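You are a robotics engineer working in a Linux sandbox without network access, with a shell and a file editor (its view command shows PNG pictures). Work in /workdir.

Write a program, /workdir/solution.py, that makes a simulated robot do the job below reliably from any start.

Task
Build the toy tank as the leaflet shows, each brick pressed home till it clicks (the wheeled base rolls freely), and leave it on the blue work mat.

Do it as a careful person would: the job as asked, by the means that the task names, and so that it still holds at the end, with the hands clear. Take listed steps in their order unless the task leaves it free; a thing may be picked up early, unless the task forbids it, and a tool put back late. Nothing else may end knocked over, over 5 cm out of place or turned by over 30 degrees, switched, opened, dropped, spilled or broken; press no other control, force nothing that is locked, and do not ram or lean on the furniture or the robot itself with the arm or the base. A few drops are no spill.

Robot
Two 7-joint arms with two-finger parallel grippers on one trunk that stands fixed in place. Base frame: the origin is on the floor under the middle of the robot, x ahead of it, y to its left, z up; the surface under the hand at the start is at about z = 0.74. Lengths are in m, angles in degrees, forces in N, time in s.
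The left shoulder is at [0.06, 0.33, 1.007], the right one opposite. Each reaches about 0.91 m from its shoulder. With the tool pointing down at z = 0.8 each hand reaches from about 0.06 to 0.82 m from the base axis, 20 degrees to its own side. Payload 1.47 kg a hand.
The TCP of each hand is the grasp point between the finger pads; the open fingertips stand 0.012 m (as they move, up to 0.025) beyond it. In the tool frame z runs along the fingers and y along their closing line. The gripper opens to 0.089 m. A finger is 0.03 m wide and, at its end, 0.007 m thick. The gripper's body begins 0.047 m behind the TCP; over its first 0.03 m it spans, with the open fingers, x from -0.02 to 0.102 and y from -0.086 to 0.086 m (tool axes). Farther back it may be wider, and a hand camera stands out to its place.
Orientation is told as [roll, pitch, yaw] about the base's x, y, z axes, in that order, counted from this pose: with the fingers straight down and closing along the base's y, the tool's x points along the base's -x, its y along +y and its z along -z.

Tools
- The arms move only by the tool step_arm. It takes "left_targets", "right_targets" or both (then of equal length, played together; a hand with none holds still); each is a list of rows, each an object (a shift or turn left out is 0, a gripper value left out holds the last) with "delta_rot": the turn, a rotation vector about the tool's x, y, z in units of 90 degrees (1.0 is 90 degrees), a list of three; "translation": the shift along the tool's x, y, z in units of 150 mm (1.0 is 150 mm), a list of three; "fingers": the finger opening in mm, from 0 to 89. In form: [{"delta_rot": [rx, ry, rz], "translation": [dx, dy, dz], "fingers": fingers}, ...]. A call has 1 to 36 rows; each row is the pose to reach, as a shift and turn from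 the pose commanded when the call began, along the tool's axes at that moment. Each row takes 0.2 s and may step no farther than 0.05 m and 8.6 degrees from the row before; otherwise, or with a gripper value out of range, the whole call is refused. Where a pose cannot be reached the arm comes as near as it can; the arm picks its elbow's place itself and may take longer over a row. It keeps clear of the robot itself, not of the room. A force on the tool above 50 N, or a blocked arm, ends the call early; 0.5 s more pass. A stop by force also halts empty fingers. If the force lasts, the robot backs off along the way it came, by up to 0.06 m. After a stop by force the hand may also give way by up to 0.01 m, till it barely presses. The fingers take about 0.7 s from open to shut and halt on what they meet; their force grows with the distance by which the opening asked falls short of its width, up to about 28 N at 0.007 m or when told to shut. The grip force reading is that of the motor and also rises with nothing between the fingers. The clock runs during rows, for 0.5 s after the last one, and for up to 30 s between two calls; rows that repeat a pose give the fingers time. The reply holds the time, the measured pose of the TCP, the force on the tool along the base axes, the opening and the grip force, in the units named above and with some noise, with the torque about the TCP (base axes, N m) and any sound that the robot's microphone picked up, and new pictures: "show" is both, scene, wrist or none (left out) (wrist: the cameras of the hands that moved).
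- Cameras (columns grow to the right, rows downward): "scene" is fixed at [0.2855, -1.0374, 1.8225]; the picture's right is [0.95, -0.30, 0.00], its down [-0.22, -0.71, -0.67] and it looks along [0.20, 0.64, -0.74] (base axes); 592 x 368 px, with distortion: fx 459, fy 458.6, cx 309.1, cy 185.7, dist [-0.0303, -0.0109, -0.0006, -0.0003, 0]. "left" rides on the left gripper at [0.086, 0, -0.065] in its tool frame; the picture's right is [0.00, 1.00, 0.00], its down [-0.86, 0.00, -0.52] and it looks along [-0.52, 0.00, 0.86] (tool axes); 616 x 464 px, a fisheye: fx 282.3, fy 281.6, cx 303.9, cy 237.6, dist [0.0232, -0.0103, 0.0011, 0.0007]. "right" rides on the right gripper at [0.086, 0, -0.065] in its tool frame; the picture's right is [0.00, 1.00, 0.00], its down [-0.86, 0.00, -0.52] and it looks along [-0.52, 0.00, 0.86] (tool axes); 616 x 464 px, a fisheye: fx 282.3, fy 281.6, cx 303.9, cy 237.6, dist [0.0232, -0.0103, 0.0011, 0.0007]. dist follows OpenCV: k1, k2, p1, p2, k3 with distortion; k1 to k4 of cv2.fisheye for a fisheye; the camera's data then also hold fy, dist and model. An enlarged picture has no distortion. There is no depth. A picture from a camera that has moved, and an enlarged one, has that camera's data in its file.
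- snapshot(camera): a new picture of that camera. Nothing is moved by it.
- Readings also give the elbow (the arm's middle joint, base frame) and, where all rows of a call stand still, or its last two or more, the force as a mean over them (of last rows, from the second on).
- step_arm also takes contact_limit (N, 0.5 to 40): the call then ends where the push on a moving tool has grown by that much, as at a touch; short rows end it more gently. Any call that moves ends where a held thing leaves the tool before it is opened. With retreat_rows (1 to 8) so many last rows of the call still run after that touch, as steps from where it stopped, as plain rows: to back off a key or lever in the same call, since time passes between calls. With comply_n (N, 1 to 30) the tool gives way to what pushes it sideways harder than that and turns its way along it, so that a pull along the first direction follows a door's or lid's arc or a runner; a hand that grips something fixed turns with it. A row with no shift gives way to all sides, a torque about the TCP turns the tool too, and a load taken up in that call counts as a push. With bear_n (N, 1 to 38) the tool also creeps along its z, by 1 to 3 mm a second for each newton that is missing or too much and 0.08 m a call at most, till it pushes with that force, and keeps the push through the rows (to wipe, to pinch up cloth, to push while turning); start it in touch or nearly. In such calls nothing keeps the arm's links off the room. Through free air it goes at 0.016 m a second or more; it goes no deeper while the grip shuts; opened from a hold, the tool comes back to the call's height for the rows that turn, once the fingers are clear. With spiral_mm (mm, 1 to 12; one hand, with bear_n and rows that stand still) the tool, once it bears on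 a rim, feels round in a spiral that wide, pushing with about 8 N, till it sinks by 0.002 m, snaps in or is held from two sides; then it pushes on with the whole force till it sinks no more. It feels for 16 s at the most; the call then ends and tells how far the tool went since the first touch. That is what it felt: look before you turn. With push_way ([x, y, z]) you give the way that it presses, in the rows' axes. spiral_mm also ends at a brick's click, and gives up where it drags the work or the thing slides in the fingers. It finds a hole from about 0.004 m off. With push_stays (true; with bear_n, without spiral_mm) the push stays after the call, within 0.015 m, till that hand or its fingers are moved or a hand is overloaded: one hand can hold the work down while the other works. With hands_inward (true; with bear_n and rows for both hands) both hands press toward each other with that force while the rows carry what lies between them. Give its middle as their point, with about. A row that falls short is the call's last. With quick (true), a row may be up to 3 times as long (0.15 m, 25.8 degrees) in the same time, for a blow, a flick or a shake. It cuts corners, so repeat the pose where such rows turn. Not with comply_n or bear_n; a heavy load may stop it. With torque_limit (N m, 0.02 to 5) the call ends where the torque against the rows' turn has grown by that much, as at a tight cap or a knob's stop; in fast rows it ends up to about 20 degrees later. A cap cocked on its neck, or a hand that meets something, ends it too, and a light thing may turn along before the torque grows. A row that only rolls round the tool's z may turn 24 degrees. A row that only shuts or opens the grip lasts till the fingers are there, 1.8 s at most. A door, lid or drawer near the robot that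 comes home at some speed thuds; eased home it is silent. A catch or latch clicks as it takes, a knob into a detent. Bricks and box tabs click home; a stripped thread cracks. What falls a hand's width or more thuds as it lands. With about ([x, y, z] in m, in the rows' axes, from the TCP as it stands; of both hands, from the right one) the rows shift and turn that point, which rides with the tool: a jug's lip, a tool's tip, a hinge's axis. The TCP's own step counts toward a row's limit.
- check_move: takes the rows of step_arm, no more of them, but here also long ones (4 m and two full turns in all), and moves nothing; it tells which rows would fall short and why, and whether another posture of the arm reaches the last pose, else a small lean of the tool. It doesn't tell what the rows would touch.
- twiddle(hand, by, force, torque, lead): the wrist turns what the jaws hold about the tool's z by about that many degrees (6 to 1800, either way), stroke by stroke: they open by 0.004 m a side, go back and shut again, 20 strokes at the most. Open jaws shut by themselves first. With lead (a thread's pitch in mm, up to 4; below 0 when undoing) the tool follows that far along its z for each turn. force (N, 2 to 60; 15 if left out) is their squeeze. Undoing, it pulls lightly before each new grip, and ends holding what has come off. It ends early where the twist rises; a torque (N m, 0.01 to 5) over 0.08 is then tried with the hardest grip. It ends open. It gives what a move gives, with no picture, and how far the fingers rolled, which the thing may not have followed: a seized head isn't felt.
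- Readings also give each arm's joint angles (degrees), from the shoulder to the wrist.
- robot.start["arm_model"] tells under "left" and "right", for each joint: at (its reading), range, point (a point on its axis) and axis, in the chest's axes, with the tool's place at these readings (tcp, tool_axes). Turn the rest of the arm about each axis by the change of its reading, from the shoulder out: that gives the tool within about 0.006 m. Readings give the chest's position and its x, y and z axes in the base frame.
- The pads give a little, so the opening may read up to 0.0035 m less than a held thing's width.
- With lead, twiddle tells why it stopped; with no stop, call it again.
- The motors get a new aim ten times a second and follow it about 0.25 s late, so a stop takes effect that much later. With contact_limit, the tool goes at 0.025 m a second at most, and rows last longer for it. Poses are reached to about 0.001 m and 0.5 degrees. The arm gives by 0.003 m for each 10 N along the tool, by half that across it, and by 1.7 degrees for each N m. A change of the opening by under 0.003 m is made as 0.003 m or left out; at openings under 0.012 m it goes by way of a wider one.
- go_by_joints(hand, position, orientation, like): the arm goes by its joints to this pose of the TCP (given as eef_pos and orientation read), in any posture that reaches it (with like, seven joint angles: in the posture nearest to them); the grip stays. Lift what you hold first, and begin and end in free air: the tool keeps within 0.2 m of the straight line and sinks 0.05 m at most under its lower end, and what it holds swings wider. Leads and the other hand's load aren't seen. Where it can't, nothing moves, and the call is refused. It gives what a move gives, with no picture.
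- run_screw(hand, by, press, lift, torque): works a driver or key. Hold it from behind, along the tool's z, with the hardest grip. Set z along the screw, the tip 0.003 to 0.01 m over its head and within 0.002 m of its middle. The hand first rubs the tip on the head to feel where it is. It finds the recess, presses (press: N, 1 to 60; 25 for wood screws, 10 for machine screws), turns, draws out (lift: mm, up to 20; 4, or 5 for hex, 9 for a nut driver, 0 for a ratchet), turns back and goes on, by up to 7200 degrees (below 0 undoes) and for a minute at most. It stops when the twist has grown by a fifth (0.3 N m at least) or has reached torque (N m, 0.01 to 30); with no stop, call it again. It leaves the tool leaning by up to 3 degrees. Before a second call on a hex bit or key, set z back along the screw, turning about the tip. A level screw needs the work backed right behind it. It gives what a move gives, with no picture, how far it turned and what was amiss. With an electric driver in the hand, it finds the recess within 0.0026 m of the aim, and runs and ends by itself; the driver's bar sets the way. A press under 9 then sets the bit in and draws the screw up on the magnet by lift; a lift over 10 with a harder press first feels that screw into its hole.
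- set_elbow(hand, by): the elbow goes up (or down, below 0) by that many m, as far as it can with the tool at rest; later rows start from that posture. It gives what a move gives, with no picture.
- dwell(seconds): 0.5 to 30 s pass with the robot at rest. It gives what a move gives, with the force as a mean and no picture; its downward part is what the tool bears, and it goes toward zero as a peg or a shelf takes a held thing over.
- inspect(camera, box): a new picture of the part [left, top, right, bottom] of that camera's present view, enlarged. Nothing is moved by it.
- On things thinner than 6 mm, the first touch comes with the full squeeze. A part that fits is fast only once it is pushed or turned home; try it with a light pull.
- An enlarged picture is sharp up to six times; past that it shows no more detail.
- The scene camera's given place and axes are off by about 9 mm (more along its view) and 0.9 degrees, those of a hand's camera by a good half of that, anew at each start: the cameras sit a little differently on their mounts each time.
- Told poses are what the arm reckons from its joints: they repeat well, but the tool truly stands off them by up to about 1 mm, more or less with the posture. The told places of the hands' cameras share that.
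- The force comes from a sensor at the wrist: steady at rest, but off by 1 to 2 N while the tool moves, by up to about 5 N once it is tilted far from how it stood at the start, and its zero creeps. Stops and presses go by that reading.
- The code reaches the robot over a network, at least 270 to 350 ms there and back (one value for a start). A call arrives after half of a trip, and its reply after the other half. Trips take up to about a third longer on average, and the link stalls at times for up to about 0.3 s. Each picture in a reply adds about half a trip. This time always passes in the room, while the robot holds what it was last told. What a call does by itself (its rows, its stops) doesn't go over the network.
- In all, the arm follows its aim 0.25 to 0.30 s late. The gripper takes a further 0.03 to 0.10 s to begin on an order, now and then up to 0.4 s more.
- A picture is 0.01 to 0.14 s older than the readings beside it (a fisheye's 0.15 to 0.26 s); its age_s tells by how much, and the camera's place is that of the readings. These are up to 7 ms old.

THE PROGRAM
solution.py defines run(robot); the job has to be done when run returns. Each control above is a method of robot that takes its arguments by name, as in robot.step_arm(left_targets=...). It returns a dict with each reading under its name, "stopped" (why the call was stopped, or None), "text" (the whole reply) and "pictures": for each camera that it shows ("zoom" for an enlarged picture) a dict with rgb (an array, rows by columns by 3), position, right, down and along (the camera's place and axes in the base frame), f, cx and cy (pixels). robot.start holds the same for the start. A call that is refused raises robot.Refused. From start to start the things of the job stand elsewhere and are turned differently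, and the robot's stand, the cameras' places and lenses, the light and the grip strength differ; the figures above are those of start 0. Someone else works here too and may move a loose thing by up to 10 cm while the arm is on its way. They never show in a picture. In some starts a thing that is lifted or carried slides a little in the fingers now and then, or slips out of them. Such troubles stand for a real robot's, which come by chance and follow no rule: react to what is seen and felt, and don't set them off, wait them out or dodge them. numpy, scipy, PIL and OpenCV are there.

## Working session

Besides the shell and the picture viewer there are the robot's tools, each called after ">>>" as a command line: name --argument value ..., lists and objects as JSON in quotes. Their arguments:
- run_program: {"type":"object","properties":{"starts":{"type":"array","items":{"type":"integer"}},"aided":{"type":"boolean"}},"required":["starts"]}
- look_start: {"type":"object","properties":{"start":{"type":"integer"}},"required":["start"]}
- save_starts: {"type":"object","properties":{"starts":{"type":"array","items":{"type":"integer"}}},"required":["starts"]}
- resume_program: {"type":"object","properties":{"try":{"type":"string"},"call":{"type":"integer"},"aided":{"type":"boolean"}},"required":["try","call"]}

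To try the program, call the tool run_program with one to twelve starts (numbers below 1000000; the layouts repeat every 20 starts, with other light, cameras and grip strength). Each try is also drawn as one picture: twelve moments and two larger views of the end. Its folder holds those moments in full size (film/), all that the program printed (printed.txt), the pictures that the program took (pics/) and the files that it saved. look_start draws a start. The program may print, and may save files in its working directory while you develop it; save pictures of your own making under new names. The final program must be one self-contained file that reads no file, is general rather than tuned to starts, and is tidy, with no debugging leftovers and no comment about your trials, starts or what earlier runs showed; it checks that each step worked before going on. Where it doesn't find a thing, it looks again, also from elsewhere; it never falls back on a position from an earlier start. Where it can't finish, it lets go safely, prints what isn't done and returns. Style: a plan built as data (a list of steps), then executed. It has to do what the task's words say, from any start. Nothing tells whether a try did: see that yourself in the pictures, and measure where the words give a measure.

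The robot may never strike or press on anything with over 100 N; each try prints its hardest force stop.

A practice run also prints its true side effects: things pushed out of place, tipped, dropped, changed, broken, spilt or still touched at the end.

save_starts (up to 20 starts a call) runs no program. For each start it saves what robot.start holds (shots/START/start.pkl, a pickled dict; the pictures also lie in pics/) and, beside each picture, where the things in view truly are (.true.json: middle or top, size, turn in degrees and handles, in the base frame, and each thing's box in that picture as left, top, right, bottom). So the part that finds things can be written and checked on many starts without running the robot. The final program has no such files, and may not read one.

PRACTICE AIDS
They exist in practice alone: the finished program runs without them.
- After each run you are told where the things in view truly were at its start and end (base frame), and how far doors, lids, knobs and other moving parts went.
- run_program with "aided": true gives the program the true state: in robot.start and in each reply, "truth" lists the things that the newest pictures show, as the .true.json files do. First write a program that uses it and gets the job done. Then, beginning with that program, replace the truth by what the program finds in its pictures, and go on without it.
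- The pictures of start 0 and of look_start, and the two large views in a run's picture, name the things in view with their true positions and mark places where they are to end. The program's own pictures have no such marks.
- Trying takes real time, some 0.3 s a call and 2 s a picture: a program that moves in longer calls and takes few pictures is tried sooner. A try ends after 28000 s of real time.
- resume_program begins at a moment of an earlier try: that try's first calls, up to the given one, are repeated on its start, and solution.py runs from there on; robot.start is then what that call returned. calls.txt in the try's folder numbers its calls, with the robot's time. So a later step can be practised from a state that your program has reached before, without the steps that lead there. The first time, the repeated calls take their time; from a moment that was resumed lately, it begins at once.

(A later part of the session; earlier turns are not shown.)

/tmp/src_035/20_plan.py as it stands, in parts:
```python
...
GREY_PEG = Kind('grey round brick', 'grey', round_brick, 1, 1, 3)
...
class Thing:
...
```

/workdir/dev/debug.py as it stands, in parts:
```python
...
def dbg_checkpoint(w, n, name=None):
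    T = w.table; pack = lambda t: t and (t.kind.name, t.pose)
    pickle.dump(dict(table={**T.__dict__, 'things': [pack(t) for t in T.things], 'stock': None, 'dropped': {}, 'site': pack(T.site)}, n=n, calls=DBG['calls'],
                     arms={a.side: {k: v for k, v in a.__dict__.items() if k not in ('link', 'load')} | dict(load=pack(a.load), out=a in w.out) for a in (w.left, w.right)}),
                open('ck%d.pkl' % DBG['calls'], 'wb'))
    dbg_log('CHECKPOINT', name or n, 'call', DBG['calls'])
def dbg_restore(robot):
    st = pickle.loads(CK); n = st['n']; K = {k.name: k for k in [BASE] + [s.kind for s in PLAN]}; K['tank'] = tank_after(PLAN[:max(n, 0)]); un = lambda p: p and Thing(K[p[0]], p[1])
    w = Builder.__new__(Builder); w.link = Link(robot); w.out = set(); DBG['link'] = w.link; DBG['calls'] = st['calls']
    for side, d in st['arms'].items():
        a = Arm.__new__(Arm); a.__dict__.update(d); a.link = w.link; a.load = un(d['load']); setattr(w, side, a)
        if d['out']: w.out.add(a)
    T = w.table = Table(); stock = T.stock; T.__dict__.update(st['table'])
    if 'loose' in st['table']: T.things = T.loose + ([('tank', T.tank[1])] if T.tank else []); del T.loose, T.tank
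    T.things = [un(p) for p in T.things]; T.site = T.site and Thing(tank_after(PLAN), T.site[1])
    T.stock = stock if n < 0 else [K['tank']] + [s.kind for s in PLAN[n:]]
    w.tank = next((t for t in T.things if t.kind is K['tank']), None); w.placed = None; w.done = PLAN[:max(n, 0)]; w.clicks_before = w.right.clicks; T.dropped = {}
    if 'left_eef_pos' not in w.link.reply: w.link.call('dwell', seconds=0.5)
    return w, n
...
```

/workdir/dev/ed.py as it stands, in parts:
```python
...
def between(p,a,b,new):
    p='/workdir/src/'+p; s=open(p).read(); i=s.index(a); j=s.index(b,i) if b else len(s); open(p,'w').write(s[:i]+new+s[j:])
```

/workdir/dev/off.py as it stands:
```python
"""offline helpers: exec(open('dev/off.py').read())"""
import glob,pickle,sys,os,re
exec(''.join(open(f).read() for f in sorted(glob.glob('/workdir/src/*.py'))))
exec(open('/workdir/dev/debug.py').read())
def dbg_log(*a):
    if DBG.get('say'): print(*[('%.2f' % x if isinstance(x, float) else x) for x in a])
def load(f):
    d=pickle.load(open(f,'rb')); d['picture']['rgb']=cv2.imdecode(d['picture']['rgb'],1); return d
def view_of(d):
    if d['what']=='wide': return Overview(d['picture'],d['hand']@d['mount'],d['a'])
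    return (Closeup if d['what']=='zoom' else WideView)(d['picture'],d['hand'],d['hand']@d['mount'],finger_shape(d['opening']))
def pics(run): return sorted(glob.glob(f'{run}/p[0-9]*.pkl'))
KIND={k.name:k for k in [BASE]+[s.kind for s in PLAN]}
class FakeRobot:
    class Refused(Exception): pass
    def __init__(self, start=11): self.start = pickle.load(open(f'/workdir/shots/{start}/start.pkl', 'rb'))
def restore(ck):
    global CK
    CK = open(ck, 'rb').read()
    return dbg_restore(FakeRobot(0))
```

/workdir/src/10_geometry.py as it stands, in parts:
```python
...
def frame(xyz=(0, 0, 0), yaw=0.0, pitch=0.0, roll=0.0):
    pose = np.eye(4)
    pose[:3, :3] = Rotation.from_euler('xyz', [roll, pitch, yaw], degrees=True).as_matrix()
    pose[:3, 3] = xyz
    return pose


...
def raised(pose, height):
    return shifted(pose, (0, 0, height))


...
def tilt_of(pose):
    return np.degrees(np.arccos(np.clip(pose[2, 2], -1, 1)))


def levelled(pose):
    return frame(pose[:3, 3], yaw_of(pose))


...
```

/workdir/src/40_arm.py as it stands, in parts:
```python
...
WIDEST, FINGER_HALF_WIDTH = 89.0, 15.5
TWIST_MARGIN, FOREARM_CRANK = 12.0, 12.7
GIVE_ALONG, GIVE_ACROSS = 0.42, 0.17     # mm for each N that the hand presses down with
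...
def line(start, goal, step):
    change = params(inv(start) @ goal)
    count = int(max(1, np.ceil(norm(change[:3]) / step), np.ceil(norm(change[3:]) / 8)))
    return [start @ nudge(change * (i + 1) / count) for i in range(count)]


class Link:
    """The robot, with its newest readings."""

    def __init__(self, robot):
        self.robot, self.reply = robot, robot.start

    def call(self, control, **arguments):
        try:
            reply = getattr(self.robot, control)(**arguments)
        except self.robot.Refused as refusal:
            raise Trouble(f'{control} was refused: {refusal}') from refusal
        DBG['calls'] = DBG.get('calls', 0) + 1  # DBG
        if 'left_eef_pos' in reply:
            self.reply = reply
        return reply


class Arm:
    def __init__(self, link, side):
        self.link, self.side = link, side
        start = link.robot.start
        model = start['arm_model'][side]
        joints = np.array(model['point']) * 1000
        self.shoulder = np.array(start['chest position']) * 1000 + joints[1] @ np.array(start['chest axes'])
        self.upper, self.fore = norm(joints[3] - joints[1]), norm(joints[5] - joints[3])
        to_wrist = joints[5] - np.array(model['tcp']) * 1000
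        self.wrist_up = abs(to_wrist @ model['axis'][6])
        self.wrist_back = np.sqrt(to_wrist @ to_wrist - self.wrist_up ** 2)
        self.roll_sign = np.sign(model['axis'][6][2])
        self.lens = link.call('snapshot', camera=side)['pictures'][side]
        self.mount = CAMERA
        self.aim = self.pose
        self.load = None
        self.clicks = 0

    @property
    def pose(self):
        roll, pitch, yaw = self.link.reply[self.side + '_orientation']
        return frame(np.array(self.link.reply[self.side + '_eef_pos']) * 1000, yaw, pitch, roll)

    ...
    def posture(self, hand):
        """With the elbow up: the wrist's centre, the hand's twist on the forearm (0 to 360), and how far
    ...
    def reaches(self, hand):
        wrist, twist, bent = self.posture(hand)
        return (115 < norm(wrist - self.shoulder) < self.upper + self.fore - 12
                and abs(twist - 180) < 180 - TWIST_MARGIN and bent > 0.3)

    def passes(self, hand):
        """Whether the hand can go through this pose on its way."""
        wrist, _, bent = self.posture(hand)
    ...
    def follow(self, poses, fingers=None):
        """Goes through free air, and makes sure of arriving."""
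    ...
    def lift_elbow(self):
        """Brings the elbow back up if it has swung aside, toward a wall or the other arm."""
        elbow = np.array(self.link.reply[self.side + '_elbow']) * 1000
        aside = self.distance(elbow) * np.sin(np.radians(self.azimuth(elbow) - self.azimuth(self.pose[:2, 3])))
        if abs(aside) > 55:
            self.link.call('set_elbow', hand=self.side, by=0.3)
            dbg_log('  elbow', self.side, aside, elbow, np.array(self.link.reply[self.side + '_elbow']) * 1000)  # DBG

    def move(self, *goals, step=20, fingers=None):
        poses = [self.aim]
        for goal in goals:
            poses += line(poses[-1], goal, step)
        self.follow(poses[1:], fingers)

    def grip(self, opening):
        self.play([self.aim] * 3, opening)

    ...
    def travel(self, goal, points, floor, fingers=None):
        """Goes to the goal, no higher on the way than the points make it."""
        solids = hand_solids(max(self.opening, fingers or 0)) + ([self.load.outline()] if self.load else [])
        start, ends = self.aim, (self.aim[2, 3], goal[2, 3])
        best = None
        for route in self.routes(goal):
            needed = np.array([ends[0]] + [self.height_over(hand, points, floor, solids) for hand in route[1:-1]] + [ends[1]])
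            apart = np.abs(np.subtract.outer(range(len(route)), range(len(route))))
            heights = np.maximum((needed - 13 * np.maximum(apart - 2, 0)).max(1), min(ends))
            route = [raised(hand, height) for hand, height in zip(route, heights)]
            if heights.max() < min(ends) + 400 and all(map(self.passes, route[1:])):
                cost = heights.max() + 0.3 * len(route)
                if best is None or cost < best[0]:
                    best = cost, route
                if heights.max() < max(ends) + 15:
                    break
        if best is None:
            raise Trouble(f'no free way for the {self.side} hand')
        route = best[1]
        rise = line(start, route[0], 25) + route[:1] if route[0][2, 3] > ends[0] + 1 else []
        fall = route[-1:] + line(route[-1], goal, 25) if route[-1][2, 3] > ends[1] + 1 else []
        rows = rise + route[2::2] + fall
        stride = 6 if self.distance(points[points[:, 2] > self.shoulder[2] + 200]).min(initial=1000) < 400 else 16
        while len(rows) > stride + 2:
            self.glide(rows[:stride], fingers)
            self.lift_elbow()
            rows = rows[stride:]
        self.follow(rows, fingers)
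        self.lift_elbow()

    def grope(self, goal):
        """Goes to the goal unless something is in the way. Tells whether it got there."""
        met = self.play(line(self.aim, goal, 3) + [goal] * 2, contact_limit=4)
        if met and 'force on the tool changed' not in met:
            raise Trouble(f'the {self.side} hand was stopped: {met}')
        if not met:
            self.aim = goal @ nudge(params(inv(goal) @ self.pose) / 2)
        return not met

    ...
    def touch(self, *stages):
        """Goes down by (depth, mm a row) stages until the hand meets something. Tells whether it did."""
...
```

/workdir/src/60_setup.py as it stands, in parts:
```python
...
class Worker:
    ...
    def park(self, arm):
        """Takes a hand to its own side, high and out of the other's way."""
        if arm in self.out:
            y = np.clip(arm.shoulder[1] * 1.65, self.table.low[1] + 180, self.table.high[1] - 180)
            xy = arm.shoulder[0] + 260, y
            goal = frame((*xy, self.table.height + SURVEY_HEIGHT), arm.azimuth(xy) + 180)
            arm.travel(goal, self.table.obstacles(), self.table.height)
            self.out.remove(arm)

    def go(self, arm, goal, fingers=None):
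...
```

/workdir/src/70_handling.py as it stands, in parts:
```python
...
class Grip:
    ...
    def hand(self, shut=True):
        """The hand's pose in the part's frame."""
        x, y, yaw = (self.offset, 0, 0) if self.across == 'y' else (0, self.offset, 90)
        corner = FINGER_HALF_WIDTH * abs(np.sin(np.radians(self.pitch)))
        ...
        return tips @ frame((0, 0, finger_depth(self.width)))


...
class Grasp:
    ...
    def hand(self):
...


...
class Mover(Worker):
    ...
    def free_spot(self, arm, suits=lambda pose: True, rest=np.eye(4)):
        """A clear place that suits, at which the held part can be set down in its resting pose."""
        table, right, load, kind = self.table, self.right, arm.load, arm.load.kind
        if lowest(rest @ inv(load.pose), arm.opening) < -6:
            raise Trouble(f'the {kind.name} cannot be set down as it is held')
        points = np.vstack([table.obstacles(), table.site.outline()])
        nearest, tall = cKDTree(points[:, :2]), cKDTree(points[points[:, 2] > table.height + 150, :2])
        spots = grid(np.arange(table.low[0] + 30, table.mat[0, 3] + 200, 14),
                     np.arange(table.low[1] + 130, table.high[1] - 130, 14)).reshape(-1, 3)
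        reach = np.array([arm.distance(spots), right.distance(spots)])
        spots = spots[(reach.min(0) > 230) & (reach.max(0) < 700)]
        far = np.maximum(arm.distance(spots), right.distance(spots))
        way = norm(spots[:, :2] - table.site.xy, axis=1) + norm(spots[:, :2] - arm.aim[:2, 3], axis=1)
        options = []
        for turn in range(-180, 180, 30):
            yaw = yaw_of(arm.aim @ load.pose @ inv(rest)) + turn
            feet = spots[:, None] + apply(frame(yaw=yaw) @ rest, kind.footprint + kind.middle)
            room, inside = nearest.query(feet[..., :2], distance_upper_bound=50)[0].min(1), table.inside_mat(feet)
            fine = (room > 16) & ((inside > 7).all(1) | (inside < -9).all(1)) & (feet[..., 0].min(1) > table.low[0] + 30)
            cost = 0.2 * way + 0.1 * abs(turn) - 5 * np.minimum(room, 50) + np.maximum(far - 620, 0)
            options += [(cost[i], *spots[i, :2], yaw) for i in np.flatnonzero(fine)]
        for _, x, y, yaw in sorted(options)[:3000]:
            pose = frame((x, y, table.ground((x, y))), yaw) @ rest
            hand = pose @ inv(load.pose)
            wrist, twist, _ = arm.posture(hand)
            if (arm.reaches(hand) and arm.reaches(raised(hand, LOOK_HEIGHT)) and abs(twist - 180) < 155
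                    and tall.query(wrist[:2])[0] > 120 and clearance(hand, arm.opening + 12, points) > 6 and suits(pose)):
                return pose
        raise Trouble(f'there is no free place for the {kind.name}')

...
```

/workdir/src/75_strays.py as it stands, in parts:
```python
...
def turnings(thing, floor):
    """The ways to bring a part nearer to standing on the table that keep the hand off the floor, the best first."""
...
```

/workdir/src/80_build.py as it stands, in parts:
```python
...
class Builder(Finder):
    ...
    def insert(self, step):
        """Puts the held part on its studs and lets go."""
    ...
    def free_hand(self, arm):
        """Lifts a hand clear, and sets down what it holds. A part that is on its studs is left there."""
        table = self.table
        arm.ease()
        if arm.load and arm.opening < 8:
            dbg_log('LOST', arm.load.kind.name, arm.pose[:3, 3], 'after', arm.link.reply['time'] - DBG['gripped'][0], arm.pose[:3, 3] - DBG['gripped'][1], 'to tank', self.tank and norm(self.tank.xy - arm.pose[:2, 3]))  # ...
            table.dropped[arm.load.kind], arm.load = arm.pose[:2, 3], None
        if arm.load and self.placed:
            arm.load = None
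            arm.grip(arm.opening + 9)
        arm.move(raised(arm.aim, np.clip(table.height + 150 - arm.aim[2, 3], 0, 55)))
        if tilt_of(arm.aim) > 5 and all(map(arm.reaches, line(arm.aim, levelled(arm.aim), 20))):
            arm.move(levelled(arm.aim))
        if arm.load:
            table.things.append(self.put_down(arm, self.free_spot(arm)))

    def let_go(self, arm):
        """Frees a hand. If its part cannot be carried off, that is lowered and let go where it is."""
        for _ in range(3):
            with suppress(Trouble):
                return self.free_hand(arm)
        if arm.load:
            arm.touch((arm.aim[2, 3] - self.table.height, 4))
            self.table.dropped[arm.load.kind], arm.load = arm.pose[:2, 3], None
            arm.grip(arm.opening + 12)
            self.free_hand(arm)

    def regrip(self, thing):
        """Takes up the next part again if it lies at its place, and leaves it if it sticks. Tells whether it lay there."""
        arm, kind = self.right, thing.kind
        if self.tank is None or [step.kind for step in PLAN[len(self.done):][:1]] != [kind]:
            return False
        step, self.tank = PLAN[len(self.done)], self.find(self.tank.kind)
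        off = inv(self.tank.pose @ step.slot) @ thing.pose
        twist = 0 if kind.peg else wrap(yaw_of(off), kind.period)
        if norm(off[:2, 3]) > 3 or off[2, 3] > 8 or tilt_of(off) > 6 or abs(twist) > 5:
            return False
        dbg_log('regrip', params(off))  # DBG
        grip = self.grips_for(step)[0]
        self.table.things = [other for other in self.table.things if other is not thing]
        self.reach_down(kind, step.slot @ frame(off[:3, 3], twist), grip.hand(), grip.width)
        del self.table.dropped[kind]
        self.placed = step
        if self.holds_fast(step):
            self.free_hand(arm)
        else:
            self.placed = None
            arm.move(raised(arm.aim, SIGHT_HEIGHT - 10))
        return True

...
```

View /workdir/runs/039_start31/film.png

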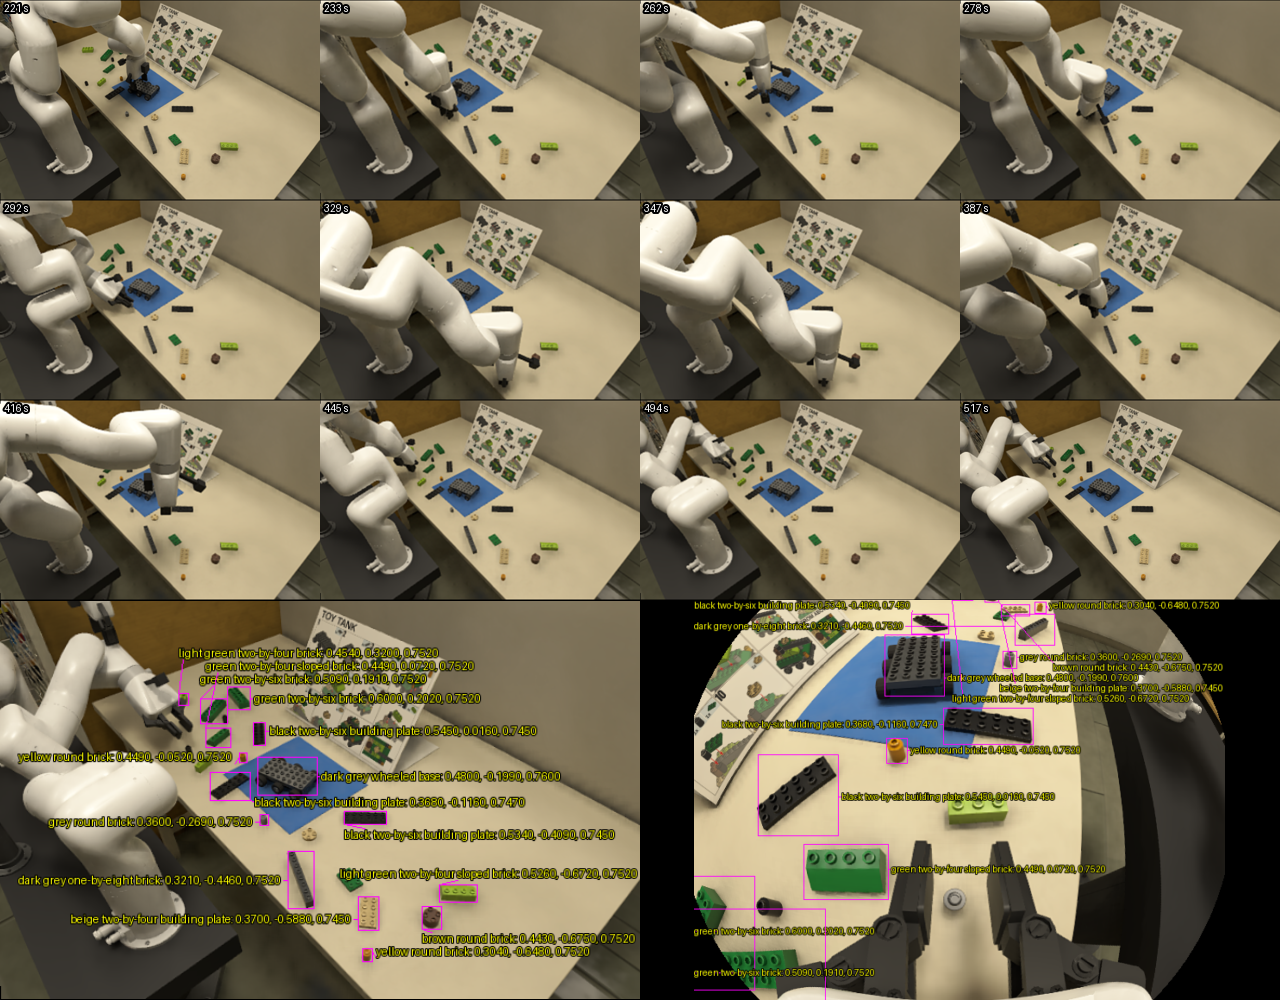

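```bash
cd /workdir; sed -n '/^\[279/,/^\[317/p' runs/039_start31/log.txt | grep -v "guess\|colour" | cut -c1-200; sed -n '/^\[433/,/^\[452/p' runs/039_start31/log.txt | cut -c1-200
```

```text
[279|58]   gripped 15.60 15.60 28.00 [ 0.35  0.23  0.12 -0.09 -0.   -0.23]
[292|76]   elbow right 206.22 [ -35.9 -142.  1216.9] [  98.  -226.  1282.7]
[296|80]   reply right stopped in row 14 (right hand): the force on the tool changed by as much as was asked; the commanded pose now lies on the row's line, as far along as the tool got
[300|83] TROUBLE no free way for the right hand
[313|92]   elbow right -278.61 [ 115.1 -603.  1112. ] [ -26.9 -423.1 1276.2]
[316|94]   elbow right -108.47 [ -22.  -457.  1264.1] [ -51.  -375.9 1280. ]
[316|97]   found 10 None
[316|98]   found 11 ('grey round brick', array([ 360.64, -268.92,  740.32]), np.float64(-0.0))
[316|98] TEST DONE grey round brick [ 360.64 -268.92  740.32]
[316|98] TEST yellow round brick 50 25 (0, 0)
[316|98] fetch yellow round brick [ 306.68 -647.95] 0 31.60 7.95
[323|103]   close look yellow round brick [ 0.07  1.25  0.08 -0.04  0.04 -3.  ] 0.75
[329|107]   reply right stopped in row 14 (right hand): the force on the tool changed by as much as was asked; the commanded pose now lies on the row's line, as far along as the tool got
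[329|107]   table touch True -0.07 [0.1 0.  0.6]
[333|110]   gripped 15.60 15.60 27.50 [ 0.04  0.03 -0.37  0.1  -0.1  -0.3 ]
[334|112] TROUBLE no free way for the right hand
[342|120]   elbow right -65.21 [  54.  -429.1 1286.9] [  77.2 -411.8 1293.1]
[346|124]   reply right stopped in row 14 (right hand): the force on the tool changed by as much as was asked; the commanded pose now lies on the row's line, as far along as the tool got
[349|127] TEST DONE yellow round brick [ 304.67 -647.49  740.27]
[349|127] TEST black round brick 50 25 (0, 0)
[349|127] fetch black round brick [296.72  34.71] 0 31.60 7.98
[356|132]   elbow right 171.19 [ -35.1 -162.  1233.1] [  71.7 -235.  1289. ]
[356|134]   close look black round brick [-0.26  0.79 -0.13  0.01 -0.04  0.  ] 0.75
[362|138]   reply right stopped in row 13 (right hand): the force on the tool changed by as much as was asked; the commanded pose now lies on the row's line, as far along as the tool got
[362|138]   table touch True -0.47 [0.2 0.1 0.2]
[365|141]   gripped 15.60 15.60 27.60 [ 0.34  0.02 -0.27 -0.1  -0.    0.  ]
[375|152] TROUBLE TEST the held thing left the tool
[377|153] LOST black round brick [320.3  29.1 786. ] after 11.30 [23.9 -4.5 16.5] to tank 278.21
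[387|162]   elbow right -115.37 [ -54.8 -432.  1262. ] [ -50.9 -383.1 1277.9]
[391|166]   elbow right -185.29 [ -95.1 -442.1 1234.9] [ -71.  -372.2 1271.1]
[396|173]   found 15 None
[407|187]     stray merit 35 [0.52 0.89] [0.61 0.58] [81. 84.] [383.89  33.36 748.74] [-1.   -0.    0.03]
[407|187]     stray merit 32 [0.5  0.89] [0.61 0.58] [81. 84.] [383.89  33.37 748.74] [-1.    0.    0.03]
[407|187]     stray merit -12 [0.35 0.51] [0.54 0.39] [90. 78.] [381.25  36.33 748.83] [-1.    0.   -0.03]
[407|187]     stray merit -2 [0.36 0.62] [0.54 0.45] [92. 91.] [381.06  36.31 748.65] [-1.   -0.   -0.03]
[407|187]     stray merit -20 [0.37 0.38] [0.52 0.52] [81. 84.] [384.6   35.34 747.86] [-1.    0.    0.02]
[407|187]     stray merit -20 [0.39 0.39] [0.43 0.54] [91. 84.] [383.11  37.1  747.37] [-1.   -0.   -0.01]
[407|187]     stray merit -18 [0.44 0.36] [0.41 0.54] [92. 84.] [383.49  37.19 747.45] [-1.  0.  0.]
[407|187]     stray merit 20 [0.5  0.78] [0.6 0.5] [82. 72.] [383.6   33.57 748.64] [-0.99 -0.01  0.11]
[407|187]     stray merit -3 [0.4  0.57] [0.55 0.46] [92. 91.] [380.95  36.21 748.76] [-1.   -0.01 -0.05]
[407|187]     stray merit -27 [0.3  0.37] [0.4  0.48] [84. 81.] [386.23  35.16 748.25] [-1. -0. -0.]
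[407|187]     stray merit -24 [0.43 0.31] [0.47 0.41] [91. 91.] [381.71  35.21 748.48] [-1.   -0.   -0.02]
[407|188]     stray merit -26 [0.3  0.41] [0.4 0.5] [91. 82.] [384.84  37.4  748.21] [-1.    0.   -0.07]
[407|188]     stray merit -28 [0.29 0.38] [0.36 0.5 ] [84. 81.] [386.4   37.01 749.24] [-1.    0.   -0.03]
[407|188]     stray merit -26 [0.34 0.36] [0.44 0.44] [81. 91.] [380.7   33.09 746.14] [-1.   -0.    0.08]
[407|188]     stray merit -31 [0.35 0.31] [0.44 0.44] [91. 92.] [381.47  34.39 746.9 ] [-1.  0.  0.]
[407|188]     stray merit -10 [0.43 0.45] [0.5  0.47] [83. 88.] [383.33  34.24 747.61] [-1.   -0.    0.04]
[407|188]     stray merit -8 [0.41 0.5 ] [0.46 0.41] [91. 59.] [380.86  36.64 748.74] [-1.    0.   -0.06]
[407|188]     stray merit -24 [0.3  0.42] [0.4  0.46] [90. 81.] [386.5   37.66 748.79] [-1.   -0.   -0.03]
[407|188]     stray merit -29 [0.29 0.29] [0.39 0.44] [59. 81.] [385.75  38.32 748.78] [-1.   -0.   -0.06]
[407|188]     stray merit -20 [0.42 0.35] [0.41 0.39] [82. 91.] [379.47  32.49 747.34] [-1.   -0.    0.02]
[407|188]     stray merit -24 [0.38 0.33] [0.43 0.37] [91. 81.] [385.72  39.89 747.02] [-1.    0.    0.02]
[407|188]     stray merit -27 [0.28 0.41] [0.39 0.44] [92. 81.] [386.37  37.37 748.44] [-1.    0.   -0.05]
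[407|188]     stray merit -24 [0.24 0.4 ] [0.36 0.46] [59. 83.] [385.92  37.25 747.54] [-1.    0.   -0.01]
[407|188]     stray merit -15 [0.35 0.46] [0.43 0.43] [80. 91.] [379.08  33.32 746.64] [-0.99  0.01 -0.11]
[407|188]     stray merit -29 [0.39 0.27] [0.36 0.38] [91. 83.] [386.93  37.15 748.81] [-1.    0.    0.03]
[407|188]     stray merit -23 [0.38 0.37] [0.39 0.45] [91. 90.] [381.67  35.19 747.34] [-1.    0.    0.01]
[407|188]     stray merit -22 [0.3  0.44] [0.37 0.4 ] [84. 91.] [381.73  33.96 747.44] [-1.   -0.   -0.03]
[407|188]     stray merit -13 [0.39 0.43] [0.38 0.38] [70. 70.] [386.12  32.42 755.56] [-0.03 -0.02 -1.  ]
[407|188]     stray merit -9 [0.42 0.45] [0.38 0.38] [70. 70.] [386.08  32.44 755.6 ] [-0.03 -0.01 -1.  ]
[407|188]     stray merit -29 [0.36 0.34] [0.37 0.37] [97. 97.] [385.59  32.25 748.62] [-0.02  0.06  1.  ]
[407|188]   hunt 17 black round brick [384.38  37.07] 0 [383.89  33.36 748.74] [-1.   -0.    0.03]
[407|190] stand up right black round brick 15.60 -0.38 pick [375.18  42.83 770.79  -7.6  -17.31 -46.96] put [19.    0.   27.85 -0.   60.   -0.  ] up [-0.17 -0.    0.98]
[424|202]   elbow right 76.47 [  86.2 -180.1 1263.1] [ 110.2 -195.  1267.9]
[424|204]   close look [ 0.36 -0.37  0.3  -0.64  0.41  0.  ] 0.67
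[433|211]   gripped 15.60 15.60 28.30 [ 0.22  0.29  0.07 -0.08  0.17  0.07]
[446|232]   elbow right 93.62 [  57.9 -173.1 1260.1] [  75.8 -184.1 1266.1]
[451|237]   reply right right hand out of reach, approached as far as the arm can: row 15 (row 15: the arm would meet the other arm; short by 0.0 m and 4.0 degrees)
[451|237]   joints [-78.6 -79.3 116.6  63.6  17.  102.2 120.6] [356.2   85.3  797.8  -53.68  40.12  95.7 ] twist 37.81 [  49.   -34.1 1037.9]
[454|241]   elbow right 165.23 [ 66.  -37.  956.1] [ 66.  -37.  955.1]
[458|245]   reply right stopped in row 14 (right hand): the force on the tool changed by as much as was asked; the commanded pose now lies on the row's line, as far along as the tool got
[462|250]   reply right right hand out of reach, approached as far as the arm can: row 1 (row 1: the arm would meet the other arm; short by 0.031 m and 5.0 degrees)
[462|250]   joints [ -76.5 -101.7   77.9   61.    49.2  118.6  102.5] [355.4   76.3  823.2  -52.66  41.67  93.38] twist 37.80 [ 43.  -37.1 958. ]
[462|250] TROUBLE the right hand fell short
[465|252]   reply right right hand out of reach, approached as far as the arm can: row 1 (row 1: the arm would meet the other arm; short by 0.018 m and 0.0 degrees)
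[465|252]   joints [ -76.5 -101.7   77.9   61.    49.1  118.6  102.5] [355.7   76.   823.1  -52.66  41.67  93.38] twist 37.80 [ 43.  -37.1 958. ]
[468|254]   reply right right hand out of reach, approached as far as the arm can: row 1 (row 1: the arm would meet the other arm; short by 0.018 m and 0.0 degrees)
[468|254]   joints [ -76.5 -101.7   77.9   61.1   49.   118.7  102.4] [355.5   76.1  823.9  -52.66  41.67  93.38] twist 37.83 [ 43.  -36.9 959.3]
[470|256]   reply right right hand out of reach, approached as far as the arm can: row 1 (row 1: the arm would meet the other arm; short by 0.018 m and 0.0 degrees)
[470|256]   joints [ -76.5 -101.7   77.9   61.1   49.   118.7  102.4] [355.5   76.1  824.   -52.66  41.67  93.38] twist 37.83 [ 43.  -36.9 959.3]
[472|258]   reply right right hand out of reach, approached as far as the arm can: row 1 (row 1: the arm would meet the other arm; short by 0.039 m and 7.0 degrees)
[472|258]   joints [ -76.5 -101.7   77.9   61.1   49.   118.7  102.4] [355.5   76.1  824.   -52.66  41.67  93.38] twist 37.83 [ 43.  -36.9 959.3]
[472|258] TROUBLE the right hand fell short
[475|260]   reply right right hand out of reach, approached as far as the arm can: row 1 (row 1: the arm would meet the other arm; short by 0.018 m and 0.0 degrees)
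[475|260]   joints [ -79.2 -108.8   64.6   60.1   59.6  124.8   98.3] [355.6   76.2  825.2  -52.75  41.55  93.39] twist 37.84 [ 53.1 -42.  934.1]
[477|262]   reply right right hand out of reach, approached as far as the arm can: row 1 (row 1: the arm would meet the other arm; short by 0.018 m and 0.0 degrees)
[477|262]   joints [ -79.2 -108.8   64.6   60.1   59.6  124.8   98.3] [355.6   76.2  825.2  -52.75  41.55  93.39] twist 37.84 [ 53.1 -42.  934.1]
[480|264]   reply right right hand out of reach, approached as far as the arm can: row 1 (row 1: the arm would meet the other arm; short by 0.018 m and 0.0 degrees)
[480|264]   joints [ -79.2 -108.8   64.6   60.1   59.6  124.8   98.3] [355.6   76.2  825.2  -52.75  41.55  93.39] twist 37.84 [ 53.1 -42.  934.1]
[481|267]   reply right right hand out of reach, approached as far as the arm can: row 1 (row 1: the arm would meet the other arm; short by 0.039 m and 7.0 degrees)
[481|267]   joints [ -79.2 -108.8   64.6   60.1   59.6  124.8   98.3] [355.6   76.2  825.2  -52.75  41.55  93.39] twist 37.84 [ 53.1 -42.  934.1]
[481|267] TROUBLE the right hand fell short
[484|269]   reply right right hand out of reach, approached as far as the arm can: row 1 (row 1: the arm would meet the other arm; short by 0.018 m and 0.0 degrees)
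[484|269]   joints [ -79.2 -108.8   64.6   60.1   59.6  124.8   98.3] [355.6   76.2  825.2  -52.75  41.55  93.39] twist 37.84 [ 53.1 -42.  934.1]
[486|271]   reply right right hand out of reach, approached as far as the arm can: row 1 (row 1: the arm would meet the other arm; short by 0.018 m and 0.0 degrees)
[486|271]   joints [ -79.2 -108.8   64.6   60.1   59.6  124.8   98.3] [355.6   76.2  825.2  -52.75  41.55  93.39] twist 37.84 [ 53.1 -42.  934.1]
[489|273]   reply right right hand out of reach, approached as far as the arm can: row 1 (row 1: the arm would meet the other arm; short by 0.018 m and 0.0 degrees)
[489|273]   joints [ -79.2 -108.8   64.6   60.1   59.6  124.8   98.3] [355.6   76.2  825.2  -52.75  41.55  93.39] twist 37.84 [ 53.1 -42.  934.1]
[490|276]   reply right right hand out of reach, approached as far as the arm can: row 1 (row 1: the arm would meet the other arm; short by 0.039 m and 7.0 degrees)
[490|276]   joints [ -79.2 -108.8   64.6   60.1   59.6  124.8   98.3] [355.6   76.2  825.2  -52.75  41.55  93.39] twist 37.84 [ 53.1 -42.  934.1]
[490|276] TROUBLE the right hand fell short
[493|278]   reply right right hand out of reach, approached as far as the arm can: row 1 (row 1: the arm would meet the other arm; short by 0.018 m and 0.0 degrees)
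[493|278]   joints [ -79.2 -108.8   64.6   60.1   59.6  124.8   98.3] [355.6   76.2  825.2  -52.75  41.55  93.39] twist 37.84 [ 53.1 -42.  934.1]
[495|281]   reply right right hand out of reach, approached as far as the arm can: row 1 (row 1: the arm would meet the other arm; short by 0.018 m and 0.0 degrees)
[495|281]   joints [ -79.2 -108.8   64.6   60.1   59.6  124.8   98.3] [355.6   76.2  825.2  -52.75  41.55  93.39] twist 37.84 [ 53.1 -42.  934.1]
[498|283]   reply right right hand out of reach, approached as far as the arm can: row 1 (row 1: the arm would meet the other arm; short by 0.018 m and 0.0 degrees)
[498|283]   joints [ -79.2 -108.8   64.6   60.1   59.6  124.8   98.3] [355.6   76.2  825.2  -52.75  41.55  93.39] twist 37.84 [ 53.1 -42.  934.1]
[499|285]   reply right right hand out of reach, approached as far as the arm can: row 1 (row 1: the arm would meet the other arm; short by 0.039 m and 7.0 degrees)
[499|285]   joints [ -79.2 -108.8   64.6   60.1   59.6  124.8   98.3] [355.6   76.2  825.2  -52.75  41.55  93.39] twist 37.84 [ 53.1 -42.  934.1]
[499|285] TROUBLE the right hand fell short
[502|287]   reply right right hand out of reach, approached as far as the arm can: row 1 (row 1: the arm would meet the other arm; short by 0.018 m and 0.0 degrees)
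[502|287]   joints [ -79.2 -108.8   64.6   60.1   59.6  124.8   98.3] [355.6   76.2  825.2  -52.75  41.55  93.39] twist 37.84 [ 53.1 -42.  934.1]
[504|289]   reply right right hand out of reach, approached as far as the arm can: row 1 (row 1: the arm would meet the other arm; short by 0.018 m and 0.0 degrees)
[504|289]   joints [ -79.2 -108.8   64.6   60.1   59.6  124.8   98.3] [355.6   76.2  825.2  -52.75  41.55  93.39] twist 37.84 [ 53.1 -42.  934.1]
[507|291]   reply right right hand out of reach, approached as far as the arm can: row 1 (row 1: the arm would meet the other arm; short by 0.018 m and 0.0 degrees)
[507|291]   joints [ -79.2 -108.8   64.6   60.1   59.6  124.8   98.3] [355.6   76.2  825.2  -52.75  41.55  93.39] twist 37.84 [ 53.1 -42.  934.1]
[508|294]   reply right right hand out of reach, approached as far as the arm can: row 1 (row 1: the arm would meet the other arm; short by 0.039 m and 7.0 degrees)
[508|294]   joints [ -79.2 -108.8   64.6   60.1   59.6  124.8   98.3] [355.6   76.2  825.2  -52.75  41.55  93.39] twist 37.84 [ 53.1 -42.  934.1]
[508|294] TROUBLE the right hand fell short
[511|296]   reply right right hand out of reach, approached as far as the arm can: row 1 (row 1: the arm would meet the other arm; short by 0.018 m and 0.0 degrees)
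[511|296]   joints [ -79.2 -108.8   64.6   60.1   59.6  124.8   98.3] [355.6   76.2  825.2  -52.75  41.55  93.39] twist 37.84 [ 53.1 -42.  934.1]
[513|298]   reply right right hand out of reach, approached as far as the arm can: row 1 (row 1: the arm would meet the other arm; short by 0.018 m and 0.0 degrees)
[513|298]   joints [ -79.2 -108.8   64.6   60.1   59.6  124.8   98.3] [355.6   76.2  825.2  -52.75  41.55  93.39] twist 37.84 [ 53.1 -42.  934.1]
[516|300]   reply right right hand out of reach, approached as far as the arm can: row 1 (row 1: the arm would meet the other arm; short by 0.018 m and 0.0 degrees)
[516|300]   joints [ -79.2 -108.8   64.6   60.1   59.6  124.8   98.3] [355.6   76.2  825.2  -52.75  41.55  93.39] twist 37.84 [ 53.1 -42.  934.1]
[517|303]   reply right right hand out of reach, approached as far as the arm can: row 1 (row 1: the arm would meet the other arm; short by 0.039 m and 7.0 degrees)
[517|303]   joints [ -79.2 -108.8   64.6   60.1   59.6  124.8   98.3] [355.6   76.2  825.2  -52.75  41.55  93.39] twist 37.84 [ 53.1 -42.  934.1]
[517|303] TROUBLE the right hand fell short
[517|303] TEST FAILED the right hand fell short
[433|211]   gripped 15.60 15.60 28.30 [ 0.22  0.29  0.07 -0.08  0.17  0.07]
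[446|232]   elbow right 93.62 [  57.9 -173.1 1260.1] [  75.8 -184.1 1266.1]
[451|237]   reply right right hand out of reach, approached as far as the arm can: row 15 (row 15: the arm would meet the other arm; short by 0.0 m and 4.0 degrees)
[451|237]   joints [-78.6 -79.3 116.6  63.6  17.  102.2 120.6] [356.2   85.3  797.8  -53.68  40.12  95.7 ] twist 37.81 [  49.   -34.1 1037.9]
[454|241]   elbow right 165.23 [ 66.  -37.  956.1] [ 66.  -37.  955.1]
[458|245]   reply right stopped in row 14 (right hand): the force on the tool changed by as much as was asked; the commanded pose now lies on the row's line, as far along as the tool got
[462|250]   reply right right hand out of reach, approached as far as the arm can: row 1 (row 1: the arm would meet the other arm; short by 0.031 m and 5.0 degrees)
[462|250]   joints [ -76.5 -101.7   77.9   61.    49.2  118.6  102.5] [355.4   76.3  823.2  -52.66  41.67  93.38] twist 37.80 [ 43.  -37.1 958. ]
[462|250] TROUBLE the right hand fell short
[465|252]   reply right right hand out of reach, approached as far as the arm can: row 1 (row 1: the arm would meet the other arm; short by 0.018 m and 0.0 degrees)
[465|252]   joints [ -76.5 -101.7   77.9   61.    49.1  118.6  102.5] [355.7   76.   823.1  -52.66  41.67  93.38] twist 37.80 [ 43.  -37.1 958. ]
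[468|254]   reply right right hand out of reach, approached as far as the arm can: row 1 (row 1: the arm would meet the other arm; short by 0.018 m and 0.0 degrees)
[468|254]   joints [ -76.5 -101.7   77.9   61.1   49.   118.7  102.4] [355.5   76.1  823.9  -52.66  41.67  93.38] twist 37.83 [ 43.  -36.9 959.3]
[470|256]   reply right right hand out of reach, approached as far as the arm can: row 1 (row 1: the arm would meet the other arm; short by 0.018 m and 0.0 degrees)
[470|256]   joints [ -76.5 -101.7   77.9   61.1   49.   118.7  102.4] [355.5   76.1  824.   -52.66  41.67  93.38] twist 37.83 [ 43.  -36.9 959.3]
[472|258]   reply right right hand out of reach, approached as far as the arm can: row 1 (row 1: the arm would meet the other arm; short by 0.039 m and 7.0 degrees)
[472|258]   joints [ -76.5 -101.7   77.9   61.1   49.   118.7  102.4] [355.5   76.1  824.   -52.66  41.67  93.38] twist 37.83 [ 43.  -36.9 959.3]
[472|258] TROUBLE the right hand fell short
[475|260]   reply right right hand out of reach, approached as far as the arm can: row 1 (row 1: the arm would meet the other arm; short by 0.018 m and 0.0 degrees)
[475|260]   joints [ -79.2 -108.8   64.6   60.1   59.6  124.8   98.3] [355.6   76.2  825.2  -52.75  41.55  93.39] twist 37.84 [ 53.1 -42.  934.1]
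[477|262]   reply right right hand out of reach, approached as far as the arm can: row 1 (row 1: the arm would meet the other arm; short by 0.018 m and 0.0 degrees)
[477|262]   joints [ -79.2 -108.8   64.6   60.1   59.6  124.8   98.3] [355.6   76.2  825.2  -52.75  41.55  93.39] twist 37.84 [ 53.1 -42.  934.1]
[480|264]   reply right right hand out of reach, approached as far as the arm can: row 1 (row 1: the arm would meet the other arm; short by 0.018 m and 0.0 degrees)
[480|264]   joints [ -79.2 -108.8   64.6   60.1   59.6  124.8   98.3] [355.6   76.2  825.2  -52.75  41.55  93.39] twist 37.84 [ 53.1 -42.  934.1]
[481|267]   reply right right hand out of reach, approached as far as the arm can: row 1 (row 1: the arm would meet the other arm; short by 0.039 m and 7.0 degrees)
[481|267]   joints [ -79.2 -108.8   64.6   60.1   59.6  124.8   98.3] [355.6   76.2  825.2  -52.75  41.55  93.39] twist 37.84 [ 53.1 -42.  934.1]
[481|267] TROUBLE the right hand fell short
[484|269]   reply right right hand out of reach, approached as far as the arm can: row 1 (row 1: the arm would meet the other arm; short by 0.018 m and 0.0 degrees)
[484|269]   joints [ -79.2 -108.8   64.6   60.1   59.6  124.8   98.3] [355.6   76.2  825.2  -52.75  41.55  93.39] twist 37.84 [ 53.1 -42.  934.1]
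[486|271]   reply right right hand out of reach, approached as far as the arm can: row 1 (row 1: the arm would meet the other arm; short by 0.018 m and 0.0 degrees)
[486|271]   joints [ -79.2 -108.8   64.6   60.1   59.6  124.8   98.3] [355.6   76.2  825.2  -52.75  41.55  93.39] twist 37.84 [ 53.1 -42.  934.1]
[489|273]   reply right right hand out of reach, approached as far as the arm can: row 1 (row 1: the arm would meet the other arm; short by 0.018 m and 0.0 degrees)
[489|273]   joints [ -79.2 -108.8   64.6   60.1   59.6  124.8   98.3] [355.6   76.2  825.2  -52.75  41.55  93.39] twist 37.84 [ 53.1 -42.  934.1]
[490|276]   reply right right hand out of reach, approached as far as the arm can: row 1 (row 1: the arm would meet the other arm; short by 0.039 m and 7.0 degrees)
[490|276]   joints [ -79.2 -108.8   64.6   60.1   59.6  124.8   98.3] [355.6   76.2  825.2  -52.75  41.55  93.39] twist 37.84 [ 53.1 -42.  934.1]
[490|276] TROUBLE the right hand fell short
[493|278]   reply right right hand out of reach, approached as far as the arm can: row 1 (row 1: the arm would meet the other arm; short by 0.018 m and 0.0 degrees)
[493|278]   joints [ -79.2 -108.8   64.6   60.1   59.6  124.8   98.3] [355.6   76.2  825.2  -52.75  41.55  93.39] twist 37.84 [ 53.1 -42.  934.1]
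[495|281]   reply right right hand out of reach, approached as far as the arm can: row 1 (row 1: the arm would meet the other arm; short by 0.018 m and 0.0 degrees)
[495|281]   joints [ -79.2 -108.8   64.6   60.1   59.6  124.8   98.3] [355.6   76.2  825.2  -52.75  41.55  93.39] twist 37.84 [ 53.1 -42.  934.1]
[498|283]   reply right right hand out of reach, approached as far as the arm can: row 1 (row 1: the arm would meet the other arm; short by 0.018 m and 0.0 degrees)
[498|283]   joints [ -79.2 -108.8   64.6   60.1   59.6  124.8   98.3] [355.6   76.2  825.2  -52.75  41.55  93.39] twist 37.84 [ 53.1 -42.  934.1]
[499|285]   reply right right hand out of reach, approached as far as the arm can: row 1 (row 1: the arm would meet the other arm; short by 0.039 m and 7.0 degrees)
[499|285]   joints [ -79.2 -108.8   64.6   60.1   59.6  124.8   98.3] [355.6   76.2  825.2  -52.75  41.55  93.39] twist 37.84 [ 53.1 -42.  934.1]
[499|285] TROUBLE the right hand fell short
[502|287]   reply right right hand out of reach, approached as far as the arm can: row 1 (row 1: the arm would meet the other arm; short by 0.018 m and 0.0 degrees)
[502|287]   joints [ -79.2 -108.8   64.6   60.1   59.6  124.8   98.3] [355.6   76.2  825.2  -52.75  41.55  93.39] twist 37.84 [ 53.1 -42.  934.1]
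[504|289]   reply right right hand out of reach, approached as far as the arm can: row 1 (row 1: the arm would meet the other arm; short by 0.018 m and 0.0 degrees)
[504|289]   joints [ -79.2 -108.8   64.6   60.1   59.6  124.8   98.3] [355.6   76.2  825.2  -52.75  41.55  93.39] twist 37.84 [ 53.1 -42.  934.1]
[507|291]   reply right right hand out of reach, approached as far as the arm can: row 1 (row 1: the arm would meet the other arm; short by 0.018 m and 0.0 degrees)
[507|291]   joints [ -79.2 -108.8   64.6   60.1   59.6  124.8   98.3] [355.6   76.2  825.2  -52.75  41.55  93.39] twist 37.84 [ 53.1 -42.  934.1]
[508|294]   reply right right hand out of reach, approached as far as the arm can: row 1 (row 1: the arm would meet the other arm; short by 0.039 m and 7.0 degrees)
[508|294]   joints [ -79.2 -108.8   64.6   60.1   59.6  124.8   98.3] [355.6   76.2  825.2  -52.75  41.55  93.39] twist 37.84 [ 53.1 -42.  934.1]
[508|294] TROUBLE the right hand fell short
[511|296]   reply right right hand out of reach, approached as far as the arm can: row 1 (row 1: the arm would meet the other arm; short by 0.018 m and 0.0 degrees)
[511|296]   joints [ -79.2 -108.8   64.6   60.1   59.6  124.8   98.3] [355.6   76.2  825.2  -52.75  41.55  93.39] twist 37.84 [ 53.1 -42.  934.1]
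[513|298]   reply right right hand out of reach, approached as far as the arm can: row 1 (row 1: the arm would meet the other arm; short by 0.018 m and 0.0 degrees)
[513|298]   joints [ -79.2 -108.8   64.6   60.1   59.6  124.8   98.3] [355.6   76.2  825.2  -52.75  41.55  93.39] twist 37.84 [ 53.1 -42.  934.1]
[516|300]   reply right right hand out of reach, approached as far as the arm can: row 1 (row 1: the arm would meet the other arm; short by 0.018 m and 0.0 degrees)
[516|300]   joints [ -79.2 -108.8   64.6   60.1   59.6  124.8   98.3] [355.6   76.2  825.2  -52.75  41.55  93.39] twist 37.84 [ 53.1 -42.  934.1]
[517|303]   reply right right hand out of reach, approached as far as the arm can: row 1 (row 1: the arm would meet the other arm; short by 0.039 m and 7.0 degrees)
[517|303]   joints [ -79.2 -108.8   64.6   60.1   59.6  124.8   98.3] [355.6   76.2  825.2  -52.75  41.55  93.39] twist 37.84 [ 53.1 -42.  934.1]
[517|303] TROUBLE the right hand fell short
[517|303] TEST FAILED the right hand fell short
```

```bash
cd /workdir; python - <<'EOF'
import sys; sys.path.insert(0,'dev'); from ed import *
sub('40_arm.py','TWIST_MARGIN, FOREARM_CRANK = 12.0, 12.7','TWIST_MARGIN, FOREARM_CRANK, STEEP = 12.0, 12.7, 42.0')
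sub('40_arm.py','''class Link:''','''def upright(hand):
    """The pose from which a hand leans steeply, and to which it returns."""
    return raised(levelled(hand), 30)


class Link:''')
sub('40_arm.py','''        wrist, twist, bent = self.posture(hand)
        return (115''','''        wrist, twist, bent = self.posture(hand)
        if tilt_of(hand) > STEEP:
            own_side = wrist[1] / self.shoulder[1] > 0.6 and wrist[0] > self.shoulder[0] + 300
            if not (own_side and bent > 0.7 and abs(twist - 180) < 150 and self.reaches(upright(hand))):
                return False
        return (115''')
sub('40_arm.py','''        """Goes to the goal, no higher on the way than the points make it."""
''','''        """Goes to the goal, no higher on the way than the points make it."""
        if tilt_of(goal) > STEEP:
            self.travel(upright(goal), points, floor, fingers)
            return self.move(goal)
        if tilt_of(self.aim) > STEEP:
            self.move(upright(self.aim))
        self.failed_trips += 1
''')
sub('40_arm.py','''        self.follow(rows, fingers)
        self.lift_elbow()
''','''        self.follow(rows, fingers)
        self.lift_elbow()
        self.failed_trips = 0

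    def unwind(self):
        """Takes an arm that has got stuck back, by its joints, to where it last stood parked."""
        self.link.call('go_by_joints', hand=self.side, position=list(self.parked[self.side + '_eef_pos']),
                       orientation=list(self.parked[self.side + '_orientation']),
                       like=list(self.parked[self.side + '_joint angles']))
        self.aim, self.failed_trips = self.pose, 0
''')
sub('40_arm.py','''        self.clicks = 0
''','''        self.clicks, self.failed_trips = 0, 0
        self.parked = start
''')
sub('60_setup.py','''            self.out.remove(arm)
''','''            arm.parked = self.link.reply
            self.out.remove(arm)
''')
sub('80_build.py','''        if tilt_of(arm.aim) > 5 and all(map(arm.reaches, line(arm.aim, levelled(arm.aim), 20))):
            arm.move(levelled(arm.aim))
''','')
between('80_build.py','    def let_go(','    def regrip','''    def let_go(self, arm):
        """Frees a hand. If its part cannot be carried off, that is lowered and let go where it is."""
        with suppress(Trouble):
            if arm.failed_trips < 2:
                return self.free_hand(arm)
        with suppress(Trouble):
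            return self.free_hand(arm)
''') if False else None
between('80_build.py','    def let_go(','    def regrip','''    def let_go(self, arm):
        """Frees a hand. If its part cannot be carried off, that is lowered and let go where it is."""
        for _ in range(3):
            with suppress(Trouble):
                self.free_hand(arm)
                if arm.failed_trips < 2:
                    return
        if arm.load:
            arm.touch((arm.aim[2, 3] - self.table.height, 4))
            self.table.dropped[arm.load.kind], arm.load = arm.pose[:2, 3], None
            arm.grip(arm.opening + 12)
            self.free_hand(arm)
        else:
            arm.unwind()

''')
sub('70_handling.py','''            wrist, twist, _ = arm.posture(hand)
''','''            wrist, twist, _ = arm.posture(hand)
''')
s=open('dev/debug.py').read()
s=s.replace("if k not in ('link', 'load')}","if k not in ('link', 'load', 'parked')}").replace("a.load = un(d['load']);","a.load = un(d['load']); a.failed_trips = 0; a.parked = {side + '_eef_pos': [0.32, 0.545 * (1 if side == 'left' else -1), 1.0], side + '_orientation': [0, 0, 140 * (-1 if side == 'left' else 1)], side + '_joint angles': [0, -18, 30 * (1 if side == 'left' else -1), 127, 0, 69, 0]};")
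open('dev/debug.py','w').write(s)
EOF
cat > /tmp/a.py <<'EOF'
exec(open('/workdir/dev/off.py').read())
import time
for ck in sorted(glob.glob('runs/035_start*/ck1[3-6]?.pkl')):
    w,n=restore(ck)
    if n!=0 or w.right.load: continue
    for arm in (w.right,w.left):
        lying=Thing(GREY_PEG,frame((400,0,747.8),0,90)); way=turnings(lying,740)[0]
        arm.load=Thing(GREY_PEG,inv(way.hold)); w.link.reply[arm.side+'_width']=0.0156; arm.aim=raised(lying.pose@way.hold,30)
        t=time.time()
        try:
            p=w.free_spot(arm,rest=way.rest); h=p@inv(arm.load.pose); print(ck[5:17],arm.side,p[:2,3].round(),'wrist',arm.posture(h)[0].round(),'twist %.0f bent %.2f tilt %.0f'%(*arm.posture(h)[1:],tilt_of(h)),'%.1fs'%(time.time()-t))
        except Trouble as e: print(ck,arm.side,e,'%.1fs'%(time.time()-t))
EOF
python /tmp/a.py
```

```text
035_start20/ right [ 666. -262.] wrist [ 605. -494.  900.] twist 308 bent 0.70 tilt 70 0.6s
runs/035_start20/ck155.pkl left there is no free place for the grey round brick 1.0s
035_start24/ right [ 575. -250.] wrist [ 644. -476.  907.] twist 315 bent 0.89 tilt 70 0.6s
runs/035_start24/ck144.pkl left there is no free place for the grey round brick 0.8s
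035_start31/ right [ 640. -425.] wrist [ 579. -658.  898.] twist 306 bent 0.82 tilt 70 0.9s
runs/035_start31/ck143.pkl left there is no free place for the grey round brick 0.8s
035_start35/ right [ 702. -317.] wrist [ 636. -552.  892.] twist 300 bent 0.74 tilt 70 0.7s
runs/035_start35/ck163.pkl left there is no free place for the grey round brick 1.0s
runs/035_start39/ck135.pkl right there is no free place for the grey round brick 1.2s
runs/035_start39/ck135.pkl left there is no free place for the grey round brick 0.7s
```

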